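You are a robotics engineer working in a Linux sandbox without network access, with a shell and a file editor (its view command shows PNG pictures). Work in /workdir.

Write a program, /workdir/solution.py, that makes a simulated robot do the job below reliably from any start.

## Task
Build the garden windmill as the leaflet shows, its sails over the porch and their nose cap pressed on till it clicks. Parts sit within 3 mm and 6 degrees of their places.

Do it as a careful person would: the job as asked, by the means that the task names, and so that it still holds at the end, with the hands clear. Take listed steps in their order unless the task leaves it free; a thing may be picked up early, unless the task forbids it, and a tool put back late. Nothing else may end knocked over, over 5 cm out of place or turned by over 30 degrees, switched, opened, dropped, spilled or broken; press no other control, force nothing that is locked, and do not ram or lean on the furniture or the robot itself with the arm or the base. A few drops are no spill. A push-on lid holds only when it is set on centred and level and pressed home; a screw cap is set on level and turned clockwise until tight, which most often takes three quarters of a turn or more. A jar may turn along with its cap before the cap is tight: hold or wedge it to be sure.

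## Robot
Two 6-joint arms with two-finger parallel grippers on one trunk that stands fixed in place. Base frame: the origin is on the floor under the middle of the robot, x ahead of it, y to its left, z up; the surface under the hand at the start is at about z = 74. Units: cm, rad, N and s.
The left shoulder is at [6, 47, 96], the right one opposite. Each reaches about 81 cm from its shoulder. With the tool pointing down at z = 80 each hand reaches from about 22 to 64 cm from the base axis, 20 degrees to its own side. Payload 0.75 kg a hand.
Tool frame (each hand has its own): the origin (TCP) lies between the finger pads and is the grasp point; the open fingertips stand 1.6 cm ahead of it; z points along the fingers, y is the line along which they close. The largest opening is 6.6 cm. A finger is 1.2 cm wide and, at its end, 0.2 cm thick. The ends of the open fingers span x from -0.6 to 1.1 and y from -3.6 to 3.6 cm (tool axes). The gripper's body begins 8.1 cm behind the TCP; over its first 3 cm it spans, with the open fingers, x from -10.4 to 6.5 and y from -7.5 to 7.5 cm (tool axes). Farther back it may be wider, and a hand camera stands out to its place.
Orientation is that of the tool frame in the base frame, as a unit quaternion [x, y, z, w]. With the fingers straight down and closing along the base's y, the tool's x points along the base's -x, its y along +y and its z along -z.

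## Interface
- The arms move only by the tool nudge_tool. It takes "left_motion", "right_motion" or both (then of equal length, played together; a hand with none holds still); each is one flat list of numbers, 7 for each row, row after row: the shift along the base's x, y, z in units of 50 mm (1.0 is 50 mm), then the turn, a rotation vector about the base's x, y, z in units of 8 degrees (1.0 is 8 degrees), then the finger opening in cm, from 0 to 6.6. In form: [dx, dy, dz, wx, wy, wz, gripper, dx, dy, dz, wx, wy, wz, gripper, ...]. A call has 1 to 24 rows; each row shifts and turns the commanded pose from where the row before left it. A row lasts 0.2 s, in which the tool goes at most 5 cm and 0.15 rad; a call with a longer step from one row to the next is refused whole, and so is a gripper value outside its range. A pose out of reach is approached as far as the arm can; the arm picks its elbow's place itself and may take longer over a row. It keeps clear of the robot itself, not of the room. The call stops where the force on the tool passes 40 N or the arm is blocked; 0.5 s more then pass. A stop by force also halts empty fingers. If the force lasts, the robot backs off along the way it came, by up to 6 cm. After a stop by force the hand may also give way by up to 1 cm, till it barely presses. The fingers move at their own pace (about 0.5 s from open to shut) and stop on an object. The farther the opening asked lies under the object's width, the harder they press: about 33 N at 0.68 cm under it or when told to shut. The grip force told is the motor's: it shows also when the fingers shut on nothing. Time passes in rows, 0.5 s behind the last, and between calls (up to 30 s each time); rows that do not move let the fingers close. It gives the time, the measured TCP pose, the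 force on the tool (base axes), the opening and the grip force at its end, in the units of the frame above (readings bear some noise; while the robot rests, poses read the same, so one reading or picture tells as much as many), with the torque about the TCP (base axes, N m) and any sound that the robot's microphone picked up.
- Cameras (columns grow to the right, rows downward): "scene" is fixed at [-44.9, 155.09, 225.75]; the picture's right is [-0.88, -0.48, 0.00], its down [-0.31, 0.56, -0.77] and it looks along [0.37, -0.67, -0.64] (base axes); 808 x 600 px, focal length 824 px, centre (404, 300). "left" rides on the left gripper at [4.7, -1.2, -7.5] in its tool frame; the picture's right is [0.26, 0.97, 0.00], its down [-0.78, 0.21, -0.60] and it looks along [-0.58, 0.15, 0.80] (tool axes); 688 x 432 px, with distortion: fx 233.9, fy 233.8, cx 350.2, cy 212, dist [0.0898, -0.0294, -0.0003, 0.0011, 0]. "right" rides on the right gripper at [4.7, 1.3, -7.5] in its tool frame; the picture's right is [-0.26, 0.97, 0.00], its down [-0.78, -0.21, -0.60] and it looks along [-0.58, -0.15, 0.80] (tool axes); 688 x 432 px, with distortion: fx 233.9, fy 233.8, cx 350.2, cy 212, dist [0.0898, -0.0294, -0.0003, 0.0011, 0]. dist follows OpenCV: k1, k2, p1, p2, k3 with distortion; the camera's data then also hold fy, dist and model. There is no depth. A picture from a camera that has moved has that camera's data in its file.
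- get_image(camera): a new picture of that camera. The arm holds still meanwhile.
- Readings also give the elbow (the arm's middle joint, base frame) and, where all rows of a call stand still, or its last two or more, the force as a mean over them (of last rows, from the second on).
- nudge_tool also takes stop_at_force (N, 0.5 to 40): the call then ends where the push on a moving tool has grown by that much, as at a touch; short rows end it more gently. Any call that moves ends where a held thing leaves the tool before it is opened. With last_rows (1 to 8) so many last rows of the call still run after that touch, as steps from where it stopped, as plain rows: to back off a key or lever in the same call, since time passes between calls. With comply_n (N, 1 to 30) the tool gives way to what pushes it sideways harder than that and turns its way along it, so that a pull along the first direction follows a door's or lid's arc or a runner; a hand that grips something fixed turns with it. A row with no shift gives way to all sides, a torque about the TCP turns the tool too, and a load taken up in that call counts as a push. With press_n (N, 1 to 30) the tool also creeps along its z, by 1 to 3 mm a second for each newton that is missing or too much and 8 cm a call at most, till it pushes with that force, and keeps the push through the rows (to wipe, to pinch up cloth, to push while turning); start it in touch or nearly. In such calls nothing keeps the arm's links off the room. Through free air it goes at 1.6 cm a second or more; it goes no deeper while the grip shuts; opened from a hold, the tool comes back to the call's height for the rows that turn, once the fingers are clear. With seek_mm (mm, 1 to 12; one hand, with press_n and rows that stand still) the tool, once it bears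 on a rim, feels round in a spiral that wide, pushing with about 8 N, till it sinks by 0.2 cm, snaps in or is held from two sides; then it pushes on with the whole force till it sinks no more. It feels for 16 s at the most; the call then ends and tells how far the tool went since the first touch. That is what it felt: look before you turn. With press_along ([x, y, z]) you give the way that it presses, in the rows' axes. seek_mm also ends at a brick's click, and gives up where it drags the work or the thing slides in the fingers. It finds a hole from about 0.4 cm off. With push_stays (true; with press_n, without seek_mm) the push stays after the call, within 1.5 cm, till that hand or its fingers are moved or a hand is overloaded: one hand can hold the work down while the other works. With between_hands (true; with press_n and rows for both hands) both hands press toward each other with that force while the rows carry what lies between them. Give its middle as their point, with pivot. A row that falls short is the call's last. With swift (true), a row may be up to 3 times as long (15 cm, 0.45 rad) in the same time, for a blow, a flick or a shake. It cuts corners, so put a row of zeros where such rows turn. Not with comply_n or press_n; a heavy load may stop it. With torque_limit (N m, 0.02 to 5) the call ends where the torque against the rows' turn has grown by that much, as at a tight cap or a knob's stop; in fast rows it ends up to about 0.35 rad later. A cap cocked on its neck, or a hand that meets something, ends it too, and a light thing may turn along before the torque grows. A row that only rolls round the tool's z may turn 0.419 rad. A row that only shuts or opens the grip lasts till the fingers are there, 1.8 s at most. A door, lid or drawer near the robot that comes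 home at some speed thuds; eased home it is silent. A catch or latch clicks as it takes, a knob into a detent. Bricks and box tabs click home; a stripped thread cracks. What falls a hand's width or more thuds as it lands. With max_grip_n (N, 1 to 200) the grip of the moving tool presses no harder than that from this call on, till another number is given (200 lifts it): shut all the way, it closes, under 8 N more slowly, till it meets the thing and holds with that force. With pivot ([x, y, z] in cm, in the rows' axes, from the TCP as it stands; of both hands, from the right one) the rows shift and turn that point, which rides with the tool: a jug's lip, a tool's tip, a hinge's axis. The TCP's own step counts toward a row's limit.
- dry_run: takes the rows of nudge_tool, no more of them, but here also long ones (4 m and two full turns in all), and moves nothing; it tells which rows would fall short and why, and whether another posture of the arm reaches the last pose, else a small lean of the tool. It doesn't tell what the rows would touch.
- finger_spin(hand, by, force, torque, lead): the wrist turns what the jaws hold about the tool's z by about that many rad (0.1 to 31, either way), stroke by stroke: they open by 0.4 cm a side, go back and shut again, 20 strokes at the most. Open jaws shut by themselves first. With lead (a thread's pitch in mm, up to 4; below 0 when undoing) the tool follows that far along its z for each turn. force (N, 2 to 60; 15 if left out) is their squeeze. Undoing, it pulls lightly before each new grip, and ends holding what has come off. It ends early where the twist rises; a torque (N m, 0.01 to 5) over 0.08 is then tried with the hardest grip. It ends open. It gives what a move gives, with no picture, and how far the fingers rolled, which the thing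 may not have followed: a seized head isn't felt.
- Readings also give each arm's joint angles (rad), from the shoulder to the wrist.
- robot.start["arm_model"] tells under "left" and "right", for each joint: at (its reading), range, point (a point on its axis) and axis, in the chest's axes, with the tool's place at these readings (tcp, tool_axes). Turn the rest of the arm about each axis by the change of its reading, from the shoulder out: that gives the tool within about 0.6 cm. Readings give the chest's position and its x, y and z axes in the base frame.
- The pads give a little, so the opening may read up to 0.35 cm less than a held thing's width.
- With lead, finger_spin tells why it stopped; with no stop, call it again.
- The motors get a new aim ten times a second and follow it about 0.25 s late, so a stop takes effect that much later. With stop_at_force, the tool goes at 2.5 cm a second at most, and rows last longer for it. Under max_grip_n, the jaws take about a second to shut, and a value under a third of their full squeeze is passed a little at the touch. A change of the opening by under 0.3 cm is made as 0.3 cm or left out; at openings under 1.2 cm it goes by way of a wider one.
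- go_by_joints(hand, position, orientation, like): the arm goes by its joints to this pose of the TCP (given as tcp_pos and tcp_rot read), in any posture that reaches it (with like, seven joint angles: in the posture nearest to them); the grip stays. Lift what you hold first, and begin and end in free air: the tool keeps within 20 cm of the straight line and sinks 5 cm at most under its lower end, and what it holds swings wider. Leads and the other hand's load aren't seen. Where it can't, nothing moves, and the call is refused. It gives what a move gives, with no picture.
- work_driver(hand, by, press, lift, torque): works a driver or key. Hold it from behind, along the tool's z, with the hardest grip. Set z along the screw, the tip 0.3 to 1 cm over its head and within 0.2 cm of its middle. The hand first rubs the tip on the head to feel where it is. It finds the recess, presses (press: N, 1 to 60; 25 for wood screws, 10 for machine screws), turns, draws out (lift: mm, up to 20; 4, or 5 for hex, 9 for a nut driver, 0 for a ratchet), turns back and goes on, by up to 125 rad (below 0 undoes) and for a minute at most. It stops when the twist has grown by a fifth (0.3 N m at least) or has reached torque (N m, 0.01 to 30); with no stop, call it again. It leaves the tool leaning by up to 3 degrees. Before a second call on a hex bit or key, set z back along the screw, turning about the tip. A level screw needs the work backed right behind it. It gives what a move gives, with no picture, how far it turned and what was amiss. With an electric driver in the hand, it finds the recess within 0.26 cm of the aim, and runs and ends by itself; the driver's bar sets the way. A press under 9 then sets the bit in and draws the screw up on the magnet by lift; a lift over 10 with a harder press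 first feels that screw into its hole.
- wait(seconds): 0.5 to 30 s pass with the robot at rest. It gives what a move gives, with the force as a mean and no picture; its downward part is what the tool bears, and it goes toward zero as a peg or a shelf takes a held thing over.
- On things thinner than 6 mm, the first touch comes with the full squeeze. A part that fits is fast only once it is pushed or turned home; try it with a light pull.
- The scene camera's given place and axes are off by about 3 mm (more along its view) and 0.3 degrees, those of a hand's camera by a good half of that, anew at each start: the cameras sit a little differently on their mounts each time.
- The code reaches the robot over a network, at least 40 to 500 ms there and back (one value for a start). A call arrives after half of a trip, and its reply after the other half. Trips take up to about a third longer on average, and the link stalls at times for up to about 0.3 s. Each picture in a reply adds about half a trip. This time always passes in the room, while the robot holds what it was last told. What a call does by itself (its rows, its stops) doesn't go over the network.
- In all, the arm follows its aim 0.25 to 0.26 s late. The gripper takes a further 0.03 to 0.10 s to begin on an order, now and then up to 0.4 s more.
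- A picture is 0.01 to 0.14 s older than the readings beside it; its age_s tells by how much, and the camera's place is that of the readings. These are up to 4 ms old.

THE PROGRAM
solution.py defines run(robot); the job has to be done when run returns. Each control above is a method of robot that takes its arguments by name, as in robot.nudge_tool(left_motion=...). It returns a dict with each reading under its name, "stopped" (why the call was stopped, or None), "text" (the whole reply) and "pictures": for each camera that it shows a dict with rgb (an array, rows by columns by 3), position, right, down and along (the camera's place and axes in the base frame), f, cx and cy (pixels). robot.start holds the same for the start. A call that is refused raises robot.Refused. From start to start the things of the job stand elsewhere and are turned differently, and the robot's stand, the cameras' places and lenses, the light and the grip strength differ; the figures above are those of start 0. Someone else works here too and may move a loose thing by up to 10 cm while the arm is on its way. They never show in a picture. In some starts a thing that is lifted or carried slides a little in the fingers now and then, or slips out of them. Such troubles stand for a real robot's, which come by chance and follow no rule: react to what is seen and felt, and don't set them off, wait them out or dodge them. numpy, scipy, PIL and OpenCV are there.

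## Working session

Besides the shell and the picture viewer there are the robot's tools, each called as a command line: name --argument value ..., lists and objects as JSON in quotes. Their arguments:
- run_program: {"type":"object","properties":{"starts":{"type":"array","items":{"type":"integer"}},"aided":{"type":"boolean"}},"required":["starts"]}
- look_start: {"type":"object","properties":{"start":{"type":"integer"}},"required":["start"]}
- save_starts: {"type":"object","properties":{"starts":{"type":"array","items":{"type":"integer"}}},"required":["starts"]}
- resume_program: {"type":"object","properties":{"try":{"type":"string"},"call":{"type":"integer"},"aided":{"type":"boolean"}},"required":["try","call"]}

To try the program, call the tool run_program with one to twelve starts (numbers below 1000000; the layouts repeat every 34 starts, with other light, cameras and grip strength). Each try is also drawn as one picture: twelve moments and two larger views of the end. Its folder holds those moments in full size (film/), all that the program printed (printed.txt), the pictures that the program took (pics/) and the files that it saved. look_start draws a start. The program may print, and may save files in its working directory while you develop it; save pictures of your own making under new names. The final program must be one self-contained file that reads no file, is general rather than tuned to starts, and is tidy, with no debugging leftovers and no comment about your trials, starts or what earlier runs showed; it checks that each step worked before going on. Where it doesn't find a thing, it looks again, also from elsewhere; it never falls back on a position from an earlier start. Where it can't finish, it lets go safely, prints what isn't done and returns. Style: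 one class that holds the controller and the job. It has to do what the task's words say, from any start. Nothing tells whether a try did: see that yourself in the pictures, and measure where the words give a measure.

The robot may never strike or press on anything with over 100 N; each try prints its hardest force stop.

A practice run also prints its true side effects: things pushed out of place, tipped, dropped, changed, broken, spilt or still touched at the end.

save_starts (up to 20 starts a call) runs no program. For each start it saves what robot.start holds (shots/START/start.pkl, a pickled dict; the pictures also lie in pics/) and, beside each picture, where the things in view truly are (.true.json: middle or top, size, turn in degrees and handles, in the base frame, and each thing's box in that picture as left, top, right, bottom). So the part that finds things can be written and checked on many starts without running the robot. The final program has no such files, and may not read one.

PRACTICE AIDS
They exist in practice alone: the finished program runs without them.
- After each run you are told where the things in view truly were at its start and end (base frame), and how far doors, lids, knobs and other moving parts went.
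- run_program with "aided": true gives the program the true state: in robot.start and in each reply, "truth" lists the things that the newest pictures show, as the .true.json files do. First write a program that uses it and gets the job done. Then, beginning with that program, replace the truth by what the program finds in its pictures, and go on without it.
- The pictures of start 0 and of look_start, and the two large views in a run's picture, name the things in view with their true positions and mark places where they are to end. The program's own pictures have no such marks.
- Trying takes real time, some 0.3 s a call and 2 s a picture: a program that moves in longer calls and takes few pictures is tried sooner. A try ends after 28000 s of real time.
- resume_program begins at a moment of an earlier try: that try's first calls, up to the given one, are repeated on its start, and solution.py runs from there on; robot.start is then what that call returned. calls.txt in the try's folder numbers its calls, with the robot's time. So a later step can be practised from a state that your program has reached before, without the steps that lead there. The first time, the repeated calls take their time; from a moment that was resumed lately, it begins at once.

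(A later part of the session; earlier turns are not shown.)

View /workdir/tmp/a.png

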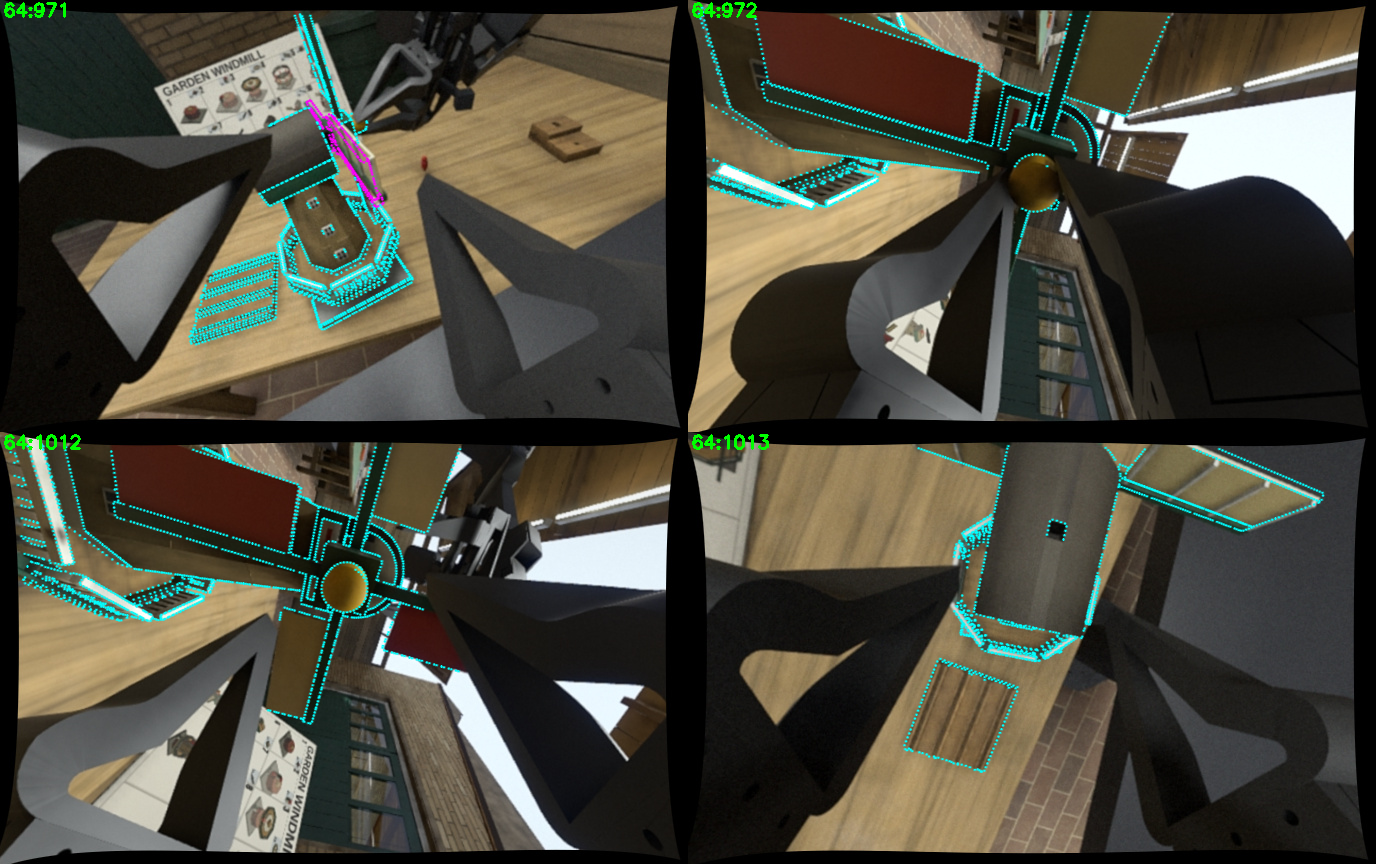

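```bash
cd /workdir; wc -l src/*; ls dev; ls | head -80
```

```text
   117 src/a_geom.py
   223 src/b_models.py
   153 src/c_arm.py
   391 src/d_vision.py
   442 src/e_belief.py
   107 src/f_motion.py
   282 src/g_plan.py
   508 src/h_job.py
  2223 total
at.sh
ba.py
base.py
debug.py
det.py
dims.py
ed.py
edges.py
fing.py
full.py
kerr.py
kreg.py
lg.sh
lib.py
map.py
mk.sh
mock.py
mockall.sh
mont.py
o1.py
offs.py
paint.py
plan0.py
plan1.py
plan2.py
plan3.py
q2.py
q3.py
q4.py
qual.py
refit.py
shapes.py
show.py
stiff.py
tr.sh
vcore.py
dev
pics
runs
shots
solution.py
src
start0
tmp
```

```bash
cd /workdir; cat src/h_job.py
```

```text
    # ------------------------------------------------------------ finding parts

    def survey(self):
        """Pictures of the whole table from both hands; after the first time, from other places."""
        views = []
        for x, y, heading, pitch in OUTLOOKS + self.random.uniform((-5, 0, -25, -8), (0, 4, 25, 0)) * bool(self.parts or self.failures):
            for hand, side in zip(HANDS, (1, -1)):
                tools = upright(x, side * y, np.array([106, 115]), side * heading * DEG) @ spin(Y, np.pi - pitch * DEG)
                postures = solve_joints(inv(SHOULDERS[hand]) @ tools)
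                usable = (joint_room(postures) > 0) & (self.clearance(hand, postures, hand_balls(WIDEST), self.obstacles()) > 2)
                if usable.any():
                    self.travel(hand, postures[usable.argmax()])
                    views.append(self.snap(hand))
        return views

    def take_stock(self):
        views = self.survey()
        self.anchor_cameras(views)
        for name in SEARCH_ORDER:
            found = self.discover(views, name, self.on_table)
            if name != "leaflet" and (not found or found.merit < SURE):
                self.unsure.append(name)
        self.learn_from(views, [name for name in self.parts if name != "leaflet"])
        for name in self.parts.keys() & LOOKALIKES:
            self.face_right_way(views, name)
        self.unsure = [name for name in self.unsure if name not in self.parts or not self.search_near(name)]

    def search_near(self, name):
        """Looks for a part afresh round the place where it should be."""
        last = np.r_[place_of(self.pose_of(name))[:2], TABLE]
        return self.discover(list(self.look_around(last)), name, lambda points: self.on_table(points) & (length(points - last) < 25))

    def nearer_hand(self, point):
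        """The hand nearer to a point, after the other one has made room."""
        hand = HANDS[int(point[Y] < 0)]
        self.park(OTHER[hand])
        return hand

    def look_around(self, point, axis=UP, distance=28):
        """Pictures of a place, taken as nearly as may be along an axis, each with the camera turned another way."""
        hand = self.nearer_hand(point)
        postures = self.viewpoints(hand, point, distance)
        cameras = self.camera(hand, postures)
        sights = unit(place_of(cameras) - point)
        merits = np.abs(sights @ axis) * (sights[:, Z] > 0.4)
        for _ in range(min(3, len(postures))):
            best = merits.argmax()
            self.travel(hand, postures[best])
            yield self.snap(hand)
            merits = np.minimum(merits, 0.6 * length(cameras[:, :3, X] - cameras[best, :3, X]))

    def make_out_front(self, name):
        """Looks at the ends of a nearly symmetric part till it is clear which way it faces."""
        pose, views = self.pose_of(name), []
        for view in self.look_around(apply(pose, [MODELS[name].middle])[0], pose[:3, Y], 15 + MODELS[name].radius):
            views.append(view)
            self.observe(view, name, upset=self.upset_of(name)[name])
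            self.face_right_way(views, name)
            if not self.reversible[name]:
                return
        self.reversible[name] = False

    def review(self, name):
        """Looks at a part from several sides; gives whether it is still there."""
        point, eyes, score = apply(self.pose_of(name), [MODELS[name].middle])[0], [], 0
        hand = self.nearer_hand(point)
        while len(eyes) < 3 and abs(score) < 2 and (posture := self.vantage(hand, point, [name], eyes)) is not None:
            self.travel(hand, posture)
            view = self.look(hand, **self.upset_of(name))
            eyes.append(place_of(view.pose))
            score += 1 if name in view.found else -1
        self.trace("review", name, score)
        self.reviewed = name if score > 0 else None
        return score > 0

    def find(self, name):
        """Looks for a part where it should be, then round that place, then all over the table."""
        if name in self.parts:
            if self.review(name):
                return
            base = self.chain(name)[-1]
            name = base if base != name and not self.review(base) else name
            self.unsure += [other for other in self.pile(name)[1:] if not self.parts[other].seat]
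            if self.search_near(name):
                return
        if not self.discover(self.survey(), name, self.on_table):
            raise RuntimeError(f"the {name} is nowhere to be seen")

    # ------------------------------------------------------------ handling parts

    def holds(self, hand):
        return self.arms[hand].load and self.arms[hand].width > 0.2

    def check_load(self, hand):
        """Sees how the part lies in the fingers now, also through the other hand's camera if that stands by.

        Gives the parts that were seen well. A hand's own camera sees a flat part edge on, which tells little.
        """
        arm, seen = self.arms[hand], set()
        if not self.holds(hand):
            raise RuntimeError(f"the {arm.load} has left the hand")
        self.loosen(arm.load, (0.01, 0.003, 0.01, 0.003 / arm.grip.width, 0.005, 0.001), inv(self.hold(hand)) @ PAD)
        for eye in (OTHER[hand], hand):
            if eye == hand and arm.grip.width < 0.6:
                seen |= set(self.look(eye).found) - {arm.load}
            elif not self.arms[eye].parked:
                seen |= set(self.look(eye, **{arm.load: (SLIP, inv(self.hold(hand)) @ PAD)}).found)
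        return seen

    def reach_for(self, name, hand, grip):
        """Brings the open jaws round a part, looking at it on the way."""
        arm, upsets, miss = self.arms[hand], self.upset_of(name), np.zeros(3)
        self.travel(hand, self.posture(hand, drawn_back(self.pose_of(name) @ grip.pose, UP, STAND_OFF)))
        for base, (spread, axes) in upsets.items():
            self.loosen(base, np.multiply(spread, 0.1), axes)
        if not {self.reviewed, *self.look(hand, **upsets).found} & set(self.chain(name)):
            raise RuntimeError(f"the {name} is not where it was")
        arm.grip, self.reviewed = grip, None
        self.set_jaws(hand, grip.opening)
        self.glide(hand, drawn_back(self.pose_of(name) @ grip.pose, UP, 1.0))
        for allowed in (0.3, 0.5):
            self.edge_to(hand, self.posture(hand, shifted(self.pose_of(name) @ grip.pose, np.clip(0.6 * miss, -0.4, 0.4))))
            self.look(hand)
            self.trace("at grip", untwist(inv(self.pose_of(name) @ grip.pose @ PAD) @ self.tool(hand) @ PAD))
            miss = place_of((self.pose_of(name) @ grip.pose - self.tool(hand)) @ PAD)
            if length(miss) < allowed:
                return
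        raise RuntimeError(f"the jaws did not get round the {name}")

    def relax(self, hand):
        """Takes the strain off an arm where it stands."""
        self.arms[hand].push[:] = 0
        self.set_aim(hand, self.aims(hand, self.arms[hand].joints, 0))

    def shut(self, name, hand):
        """Shuts the jaws and checks by their opening that they have met the part."""
        arm = self.arms[hand]
        self.set_jaws(hand, 0)
        if not -0.35 < arm.width - arm.grip.width < 0.2 + 3 * abs(arm.grip.skew):
            raise RuntimeError(f"the jaws missed the {name}")

    def take(self, name, hand, grip):
        """Grips a part, which the jaws centre and square up between them."""
        arm, part = self.arms[hand], self.parts[name]
        self.reach_for(name, hand, grip)
        arm.origin = spot_at(part.pose)
        if part.seat:
            arm.origin = changed(part.seat, pose=inv(self.pose_of(part.on)) @ part.pose)
        self.shut(name, hand)
        base = part.on
        self.pass_to(name, hand)
        if base in FIXTURES + SAILS:
            self.loosen(base, (0.1, 0.1, 0.005, 0.001, 0.001, 0.015))
        if grip.skew:
            part.pose = part.pose @ spin(Z, grip.skew - np.copysign(cocking(grip, arm.width), grip.skew))
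            self.loosen(name, JOLT)
            return self.check_load(hand)
        pad = grip.pose @ PAD
        self.loosen(name, (0.03, 0.2, 0.03, 0.05, 0.01, 0.05), pad)
        motion = np.zeros((6, len(self.doubt)))
        motion[:, self.slots[name]] = adjoint(inv(pad))
        motion[:, self.slots[hand, "mount"]] = adjoint(inv(part.pose @ pad))
        self.pin(motion, untwist(inv(PAD) @ self.hold(hand) @ pad), (9, 0.04, 9, 0.005 + 0.03 / grip.width, 9, 0.008))

    def over_seat(self, hand, seat, offset):
        """The tool's pose that holds its part so far off a seat, in the axes of its entry."""
        return shifted(self.seat_pose(seat), self.entry(seat)[:3, :3] @ offset) @ inv(self.hold(hand))

    def watch(self, hand, seat):
        """Brings the other hand's camera to where it sees the held part meet its seat."""
        name = self.arms[hand].load
        posture = self.vantage(OTHER[hand], place_of(self.entry(seat)), [name, seat.on or name],
                               sweep=place_of(self.seat_pose(seat) - self.pose_of(name)))
        if posture is not None:
            self.travel(OTHER[hand], posture)
            seen = self.check_load(hand)
            if seat.on and not seen & set(self.pile(self.chain(seat.on)[-1])):
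                self.unsure.append(seat.on)
                raise RuntimeError(f"the {seat.on} is not where it was")

    def hover(self, hand, seat, spot, trim):
        """Holds the part still at a spot off the seat, and learns by how much the aim has to be trimmed for that."""
        name = self.arms[hand].load
        for _ in range(4):
            if spot[Z] > seat.rim:
                self.poise(hand, self.over_seat(hand, seat, spot + trim), 0.5 * self.entry(seat)[:3, Z])
            else:
                self.edge_to(hand, self.posture(hand, self.over_seat(hand, seat, spot + trim)))
            trim -= 0.5 * np.clip(self.off_seat(name, seat)[:3] - spot, -0.3, 0.3) * (spot[Z] > seat.rim)
            self.check_load(hand)
            off = self.off_seat(name, seat)
            self.trace("hover", spot, off, trim)
            if (np.abs(off - np.r_[spot, 0, 0, 0]) < np.add(seat.play, (0.03, 0.03, 0.13, 0.02, 0.02, 0.01))).all():
                return

    def lower(self, hand, seat, spot, trim):
        """Feels toward the seat in short steps, which press only lightly, till the part stops or its base gives way."""
        name, start, stalls = self.arms[hand].load, self.entry(seat), 0
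        off = self.off_seat(name, seat)
        while stalls < 2 and off[Z] > (0.14 if seat.yields else 0.04):
            aside = spot[:2] + np.clip(off[:2] - spot[:2], -0.25, 0.25) * (off[Z] < min(seat.rim, 1.2) - 0.25)
            depth = max(off[Z] - (0.25 if seat.yields else 0.35), 0 if seat.yields else -0.1) - 0.15 * stalls
            self.edge_to(hand, self.posture(hand, self.over_seat(hand, seat, np.r_[aside, depth] + trim)))
            if seat.yields and self.off_seat(name, seat)[Z] < seat.rim - 0.15:
                for base in self.chain(seat.on):
                    self.loosen(base, (0.02, 0.02, 0.04, 0.01, 0.01, 0.007))
                self.check_load(hand)
            before, off = off, self.off_seat(name, seat)
            stalls = stalls + 1 if before[Z] - off[Z] < 0.1 else 0
            self.trace("lower", off, place_of(inv(start) @ self.entry(seat)))
            if place_of(inv(start) @ self.entry(seat))[Z] < -0.25:
                break
        if not seat.yields:
            self.check_load(hand)
        return self.off_seat(name, seat)

    def hold_serves(self, hand, seat):
        """Whether the hand can take its part into a seat as it lies in the fingers now."""
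        arm = self.arms[hand]
        posture = self.joints_for(hand, self.over_seat(hand, seat, np.zeros(3))[None])
        return joint_room(posture) > -0.08 and self.clearance(hand, posture, hand_balls(arm.width), self.obstacles([arm.load]), True) > -0.3

    def insert(self, hand, seat):
        """Offers the held part to its seat, each time where the opening most likely is, till it is in."""
        name, trim = self.arms[hand].load, np.zeros(3)
        height = min(self.off_seat(name, seat)[Z] + 0.3, seat.rim + 0.25)
        guesses = self.random.normal(size=(500, 2)) * self.random.choice([0.05, 0.1, 0.16], (500, 1))
        guesses[0] = 0
        weights = np.ones(len(guesses))
        for attempt in range(14):
            if seat.on and attempt in (2, 8):
                self.watch(hand, seat)
            if self.arms[hand].origin and not self.hold_serves(hand, seat):
                raise RuntimeError(f"the {name} has slid too far in the fingers")
            spot = np.r_[guesses[(fits_in(guesses[:, None] - guesses, 0.03) @ weights).argmax() * (attempt > 2)], height]
            self.hover(hand, seat, spot, trim)
            off = self.lower(hand, seat, spot, trim)
            if off[Z] < (0.45 if name == "nose" or not seat.on else 0.25):
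                return
            weights *= 1 - 0.8 * fits_in(guesses - off[:2], 0.02)
            height = min(off[Z] + 0.4, seat.rim + 0.25)
            self.settle()
            self.edge_to(hand, self.posture(hand, self.over_seat(hand, seat, np.r_[off[:2], height] + trim)), True)
        self.unsure.append(seat.on or name)
        raise RuntimeError(f"the {name} does not go in")

    def press_home(self, hand):
        """Presses the nose on till it clicks, while the other hand holds the cap against it."""
        other, along = OTHER[hand], -self.entry(SEATS["nose"])[:3, Z]
        plan = self.backing(self.pose_of("roof"), self.obstacles())[HANDS.index(hand)]
        if not plan:
            raise RuntimeError("no hand can hold the cap")
        self.reach_for("roof", other, plan.grip)
        self.shut("roof", other)
        homes, trims = {side: self.tool(side) for side in HANDS}, dict.fromkeys(HANDS, 0)
        force, rise = 0.0, 2.0
        for turn in range(60):
            gone = {side: place_of(self.tool(side) - homes[side]) for side in HANDS}
            sunk = (gone[hand] - gone[other]) @ along
            self.trace("press", force, sunk, gone[hand] @ self.pose_of("roof")[:3, :3], gone[other] @ self.pose_of("roof")[:3, :3])
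            if rise < 0 and force == 0:
                break
            steady = max(length(gone[other]), length(gone[hand] - sunk * along)) < 0.3
            force, aims = max(0.0, force + rise * (steady or rise < 0)), {}
            for side, sign in ((hand, 1), (other, -1)):
                self.arms[side].push[:3] = sign * force * along
                due = self.posture(side, shifted(homes[side], along * sunk * (sign > 0)))
                miss = due - self.arms[side].joints
                trims[side] += 0.5 * (miss - np.clip(miss, -0.002, 0.002))
                aims[side] = [self.aims(side, due, 0) + trims[side]]
            reply = self.drive(**aims)
            if self.snapped or turn > 35 or max(length(reply[f"{side}_wrist_force"]) for side in HANDS) > 34:
                rise = -6.0
        self.let_go(other, UP)

    def let_go(self, hand, out):
        """Opens the jaws and draws them back, as nearly by this direction as the arm's reach allows."""
        arm = self.arms[hand]
        if arm.load:
            self.pass_to(arm.load, None)
        self.relax(hand)
        self.set_jaws(hand, arm.grip.opening)
        arm.grip, tool = None, self.tool(hand)
        ends = np.array([drawn_back(tool, way, share * STAND_OFF) for share in (1, 0.5) for way in (out, UP)])
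        self.glide(hand, ends[np.argmax(joint_room(self.joints_for(hand, ends)) > -0.1)])
        self.open_wide(hand)

    def confirm(self, hand, name, seat):
        """Sees whether a part that has been let go sits in its seat."""
        self.settle()
        self.enter(name, self.seat_pose(seat), np.add(seat.play, (0.07, 0.07, 0.12, 0.02, 0.02, 0.02)), seat.on, seat.lead)
        found = name in self.look(hand, **{name: (JOLT, seat.lead)}).found
        if not self.arms[OTHER[hand]].parked:
            found |= name in self.look(OTHER[hand]).found
        self.trace("left", name, found, self.off_seat(name, seat))
        if not (found and self.sits(name, seat) or self.review(name) and self.sits(name, seat)):
            raise RuntimeError(f"the {name} does not sit right")
        self.parts[name].seat = seat if seat.on else None

    def sits(self, name, seat):
        off = self.off_seat(name, seat)
        if seat is SEATS["nose"]:
            return self.snapped
        return not seat.on or length(off[:3] * (0.5, 0.5, 1)) < 0.25 and length(off[3:5 if name == "finial" else 6]) < 5 * DEG

    def deliver(self, hand, seat):
        """Takes the held part into a seat and leaves it there."""
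        name = self.arms[hand].load
        if not self.entered(name, seat):
            out = self.entry(SEATS[name])[:3, Z] if self.entered(name, SEATS[name]) else UP
            self.glide(hand, shifted(self.tool(hand), LIFT * out), 0.7)
            self.park(OTHER[hand])
            self.check_load(hand)
            self.trace("held", self.arms[hand].width, untwist(inv(PAD) @ self.hold(hand) @ self.arms[hand].grip.pose @ PAD))
            self.travel(hand, self.posture(hand, self.over_seat(hand, seat, seat.start)), 2.5)
            if not {name, seat.on or name} <= self.check_load(hand) or seat.on == "shaft":
                self.watch(hand, seat)
            self.glide(hand, self.over_seat(hand, seat, np.r_[0.25 * seat.start[:2], seat.rim + 1]))
        self.insert(hand, seat)
        if seat is SEATS["nose"] and not self.snapped:
            self.press_home(hand)
        self.let_go(hand, self.entry(seat)[:3, Z])
        self.confirm(hand, name, seat)

    def carry(self, name, stations):
        """Takes a part on the first leg of a way through these stations; gives whether there is such a way."""
        for skew in np.array([0] if stations[0].seats[0].on else [0, 12, -12, 22, -22, 32, -32]) * DEG:
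            plan = self.choose(self.source(name, skew), *stations)
            if plan:
                grip, seat = plan.grip, stations[0].seats[plan.end]
                self.trace("plan", name, "to", seat.on, "skew", skew, plan.hand, plan.cost, grip.width, grip.pose[Z, X])
                if skew:
                    grip = Bag(pose=spin(Z, skew) @ grip.pose, width=grip.width, skew=skew, opening=WIDEST)
                self.park(OTHER[plan.hand])
                if not self.entered(name, seat):
                    self.relabel(name, MODELS[name].likes[plan.start])
                self.unsure.append(name)
                self.take(name, plan.hand, grip)
                self.deliver(plan.hand, seat)
                self.unsure.remove(name)
                return True
        return False

    def set_aside(self, name, keep_off=()):
        """Takes a part, and first what lies on it, to a place where it is out of the way."""
        for top in self.pile(name)[::-1]:
            if not self.carry(top, [self.free_spots(top, keep_off)]):
                raise RuntimeError(f"no hand can take the {top} away")

    def advance(self, name):
        """Takes a part to its seat or, where no grip allows that, to a place from which one does."""
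        for top in self.pile(name)[1:]:
            self.set_aside(top)
        goal = self.goal(name, [SEATS[name]])
        for side, plan in enumerate(self.backing(self.pose_of("roof"), self.obstacles()) if name == "nose" else ()):
            goal.table[side] += plan.cost if plan else np.inf
        if not any(self.carry(name, [self.free_spots(name) for _ in range(relays)] + [goal]) for relays in range(3)):
            raise RuntimeError(f"no hand can take the {name} to its place")

    def slide_foot(self, there):
        """Drags the foot by its peg toward a stance, as far as one grip allows. It is too heavy to lift."""
        way = drag_way(stance_of(self.pose_of("foot")), there)
        station = self.station("foot", standing(way))
        while True:
            counts = np.isfinite(station.table).cumprod(1).sum(1)
            costs = np.where(np.isfinite(station.table), station.table, 0).max(1) - counts
            side, number = divmod(costs.argmin(), costs.shape[1])
            if counts[side, number] < 2:
                raise RuntimeError("no hand can slide the foot")
            if all(self.has_room(station, side, k, number) for k in range(counts[side, number])):
                break
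        hand, grip = HANDS[side], station.thing.grips[number]
        self.park(OTHER[hand])
        self.unsure.append("foot")
        self.reach_for("foot", hand, grip)
        self.shut("foot", hand)
        self.trace("slide", way[0], there, counts[side, number], hand, grip.pose[Z, X])
        for step, tool in zip(np.diff(way, axis=0), station.tools[1:counts[side, number], number]):
            self.arms[hand].push[[0, 1, 5]] = DRAG * unit(step * SCRAPE) * SCRAPE
            held = inv(self.tool(hand)) @ self.pose_of("foot")
            self.glide(hand, tool, 1.2)
            self.relax(hand)
            self.enter("foot", standing(stance_of(self.tool(hand) @ held)), np.multiply(NUDGE, 0.4))
            if "foot" not in self.look(hand, **self.upset_of("foot")).found:
                raise RuntimeError("the foot has not followed the hand")
            slip = untwist(inv(self.pose_of("foot") @ grip.pose @ PAD) @ self.tool(hand) @ PAD)
            self.trace("slid", step, step[:2] @ tool[:2, :2], stance_of(self.pose_of("foot")), slip, self.arms[hand].width)
            if length(slip * (1, 1, 1, 3, 3, 3)) > 0.65:
                break
        self.let_go(hand, UP)
        self.unsure.remove("foot")

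    def true_up(self):
        """Moves the cap back over the foot's middle, from where the pushing has left it in the play of the joints."""
        plan = min(filter(None, self.backing(self.pose_of("roof"), self.obstacles())), key=lambda plan: plan.cost, default=None)
        if not plan:
            return
        hand, eye = plan.hand, OTHER[plan.hand]
        self.park(eye)
        self.reach_for("roof", hand, plan.grip)
        self.shut("roof", hand)
        posture = self.vantage(eye, place_of(self.pose_of("small")), ["foot", "floor", "red"])
        if posture is not None:
            self.travel(eye, posture)
        for _ in range(4):
            self.settle()
            seen = {name for side in HANDS for name in self.look(side).found}
            foot = self.pose_of("foot")
            cap, hub = (place_of(inv(foot) @ self.pose_of(name)) for name in ("floor", "red"))
            lean = upright(cap[X], cap[Y], 0, np.arctan2(hub[X] - cap[X], cap[Y] - hub[Y]))
            self.trace("lean", cap, hub, yaw_of(inv(foot) @ self.pose_of("floor")) / DEG)
            if max(length(cap[:2]), abs(hub[X])) < 0.1 or not {"foot", "red"} <= seen:
                break
            self.edge_to(hand, self.posture(hand, foot @ inv(foot @ lean) @ self.tool(hand)), True)
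        self.let_go(hand, UP)

    def place_foot(self):
        """Slides the foot to where the hands can reach all seats, after clearing its way."""
        for slack in (1.2, 1.2, 0.6, 0.3):
            site = self.site()
            self.trace("site", stance_of(self.pose_of("foot")), site.legs, site.blockers, site.cost)
            if not site.legs:
                break
            for name in sorted(site.blockers, key=lambda name: len(self.pile(name))):
                self.set_aside(name, site.way[::3])
            for leg in np.repeat(site.legs, 10, axis=0):
                if length(stance_change(stance_of(self.pose_of("foot")), leg) * SCRAPE) > slack:
                    self.slide_foot(leg)
        self.sited = True

    # ------------------------------------------------------------ the whole job

    def free_hands(self):
        """Puts back what the hands hold and takes them away from whatever they touch."""
        for hand, arm in sorted(self.arms.items(), key=lambda item: bool(item[1].load)):
            if self.holds(hand) and arm.origin and not (arm.load == "nose" and self.entered("nose", SEATS["nose"])):
                origin, arm.origin = arm.origin, None
                self.deliver(hand, origin)
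            elif arm.grip:
                self.let_go(hand, -self.tool(hand)[:3, Z])

    def inspect(self):
        """Looks the mill over from both sides, and marks each loose fitting that isn't seen for a closer look."""
        point, seen = place_of(self.pose_of("deck")), set()
        for hand in HANDS:
            self.park(OTHER[hand])
            posture = self.vantage(hand, point, [name for name in FITTINGS if name not in seen])
            if posture is not None:
                self.travel(hand, posture)
                seen.update(self.look(hand).found)
        self.trace("unseen", set(STEPS) - seen)
        self.unsure += [name for name in FITTINGS if name not in seen]

    def steps_left(self):
        """What is still to be mounted, in the leaflet's order; of the railings, the farthest from the rack come first."""
        left = [name for name in STEPS if not self.mounted(name)]
        if left and left[0] in RAILINGS:
            rack = place_of(self.pose_of("rack"))
            left.sort(key=lambda name: -length(place_of(self.seat_pose(SEATS[name])) - rack) if name in RAILINGS else 0)
        return left

    def build(self):
        """Works through the steps; after trouble it frees the hands, finds the parts again and goes on."""
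        step, checks = "survey", []
        while self.failures.count(step) < PATIENCE:
            try:
                self.free_hands()
                if self.table is None:
                    self.take_stock()
                elif self.unsure:
                    self.find(self.unsure[0])
                    self.unsure.pop(0)
                elif any(self.reversible.values()):
                    self.make_out_front(max(self.reversible, key=self.reversible.get))
                elif not self.sited:
                    step = "foot"
                    self.place_foot()
                elif self.snapped and not self.mounted("nose"):
                    self.seat("nose", SEATS["nose"])
                elif self.steps_left():
                    step, checks = self.steps_left()[0], [self.true_up, self.inspect]
                    self.advance(step)
                elif checks:
                    checks.pop(0)()
                else:
                    break
            except (RuntimeError, self.robot.Refused) as trouble:
                print(f"Trouble with the {step}: {trouble}.")
                self.failures.append(step)
        self.leave()

    def leave(self):
        """Lets go, takes the hands clear and tells how far the job has got."""
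        for _ in range(3):
            try:
                self.free_hands()
                for hand in HANDS:
                    self.park(hand)
                break
            except (RuntimeError, self.robot.Refused) as trouble:
                print(f"Trouble in taking the hands clear: {trouble}.")
        left = self.steps_left()
        print(f"Not done: {', '.join(left)}." if left else "The windmill is built and its nose cap has clicked.")


def run(robot):
    Windmill(robot).build()
```

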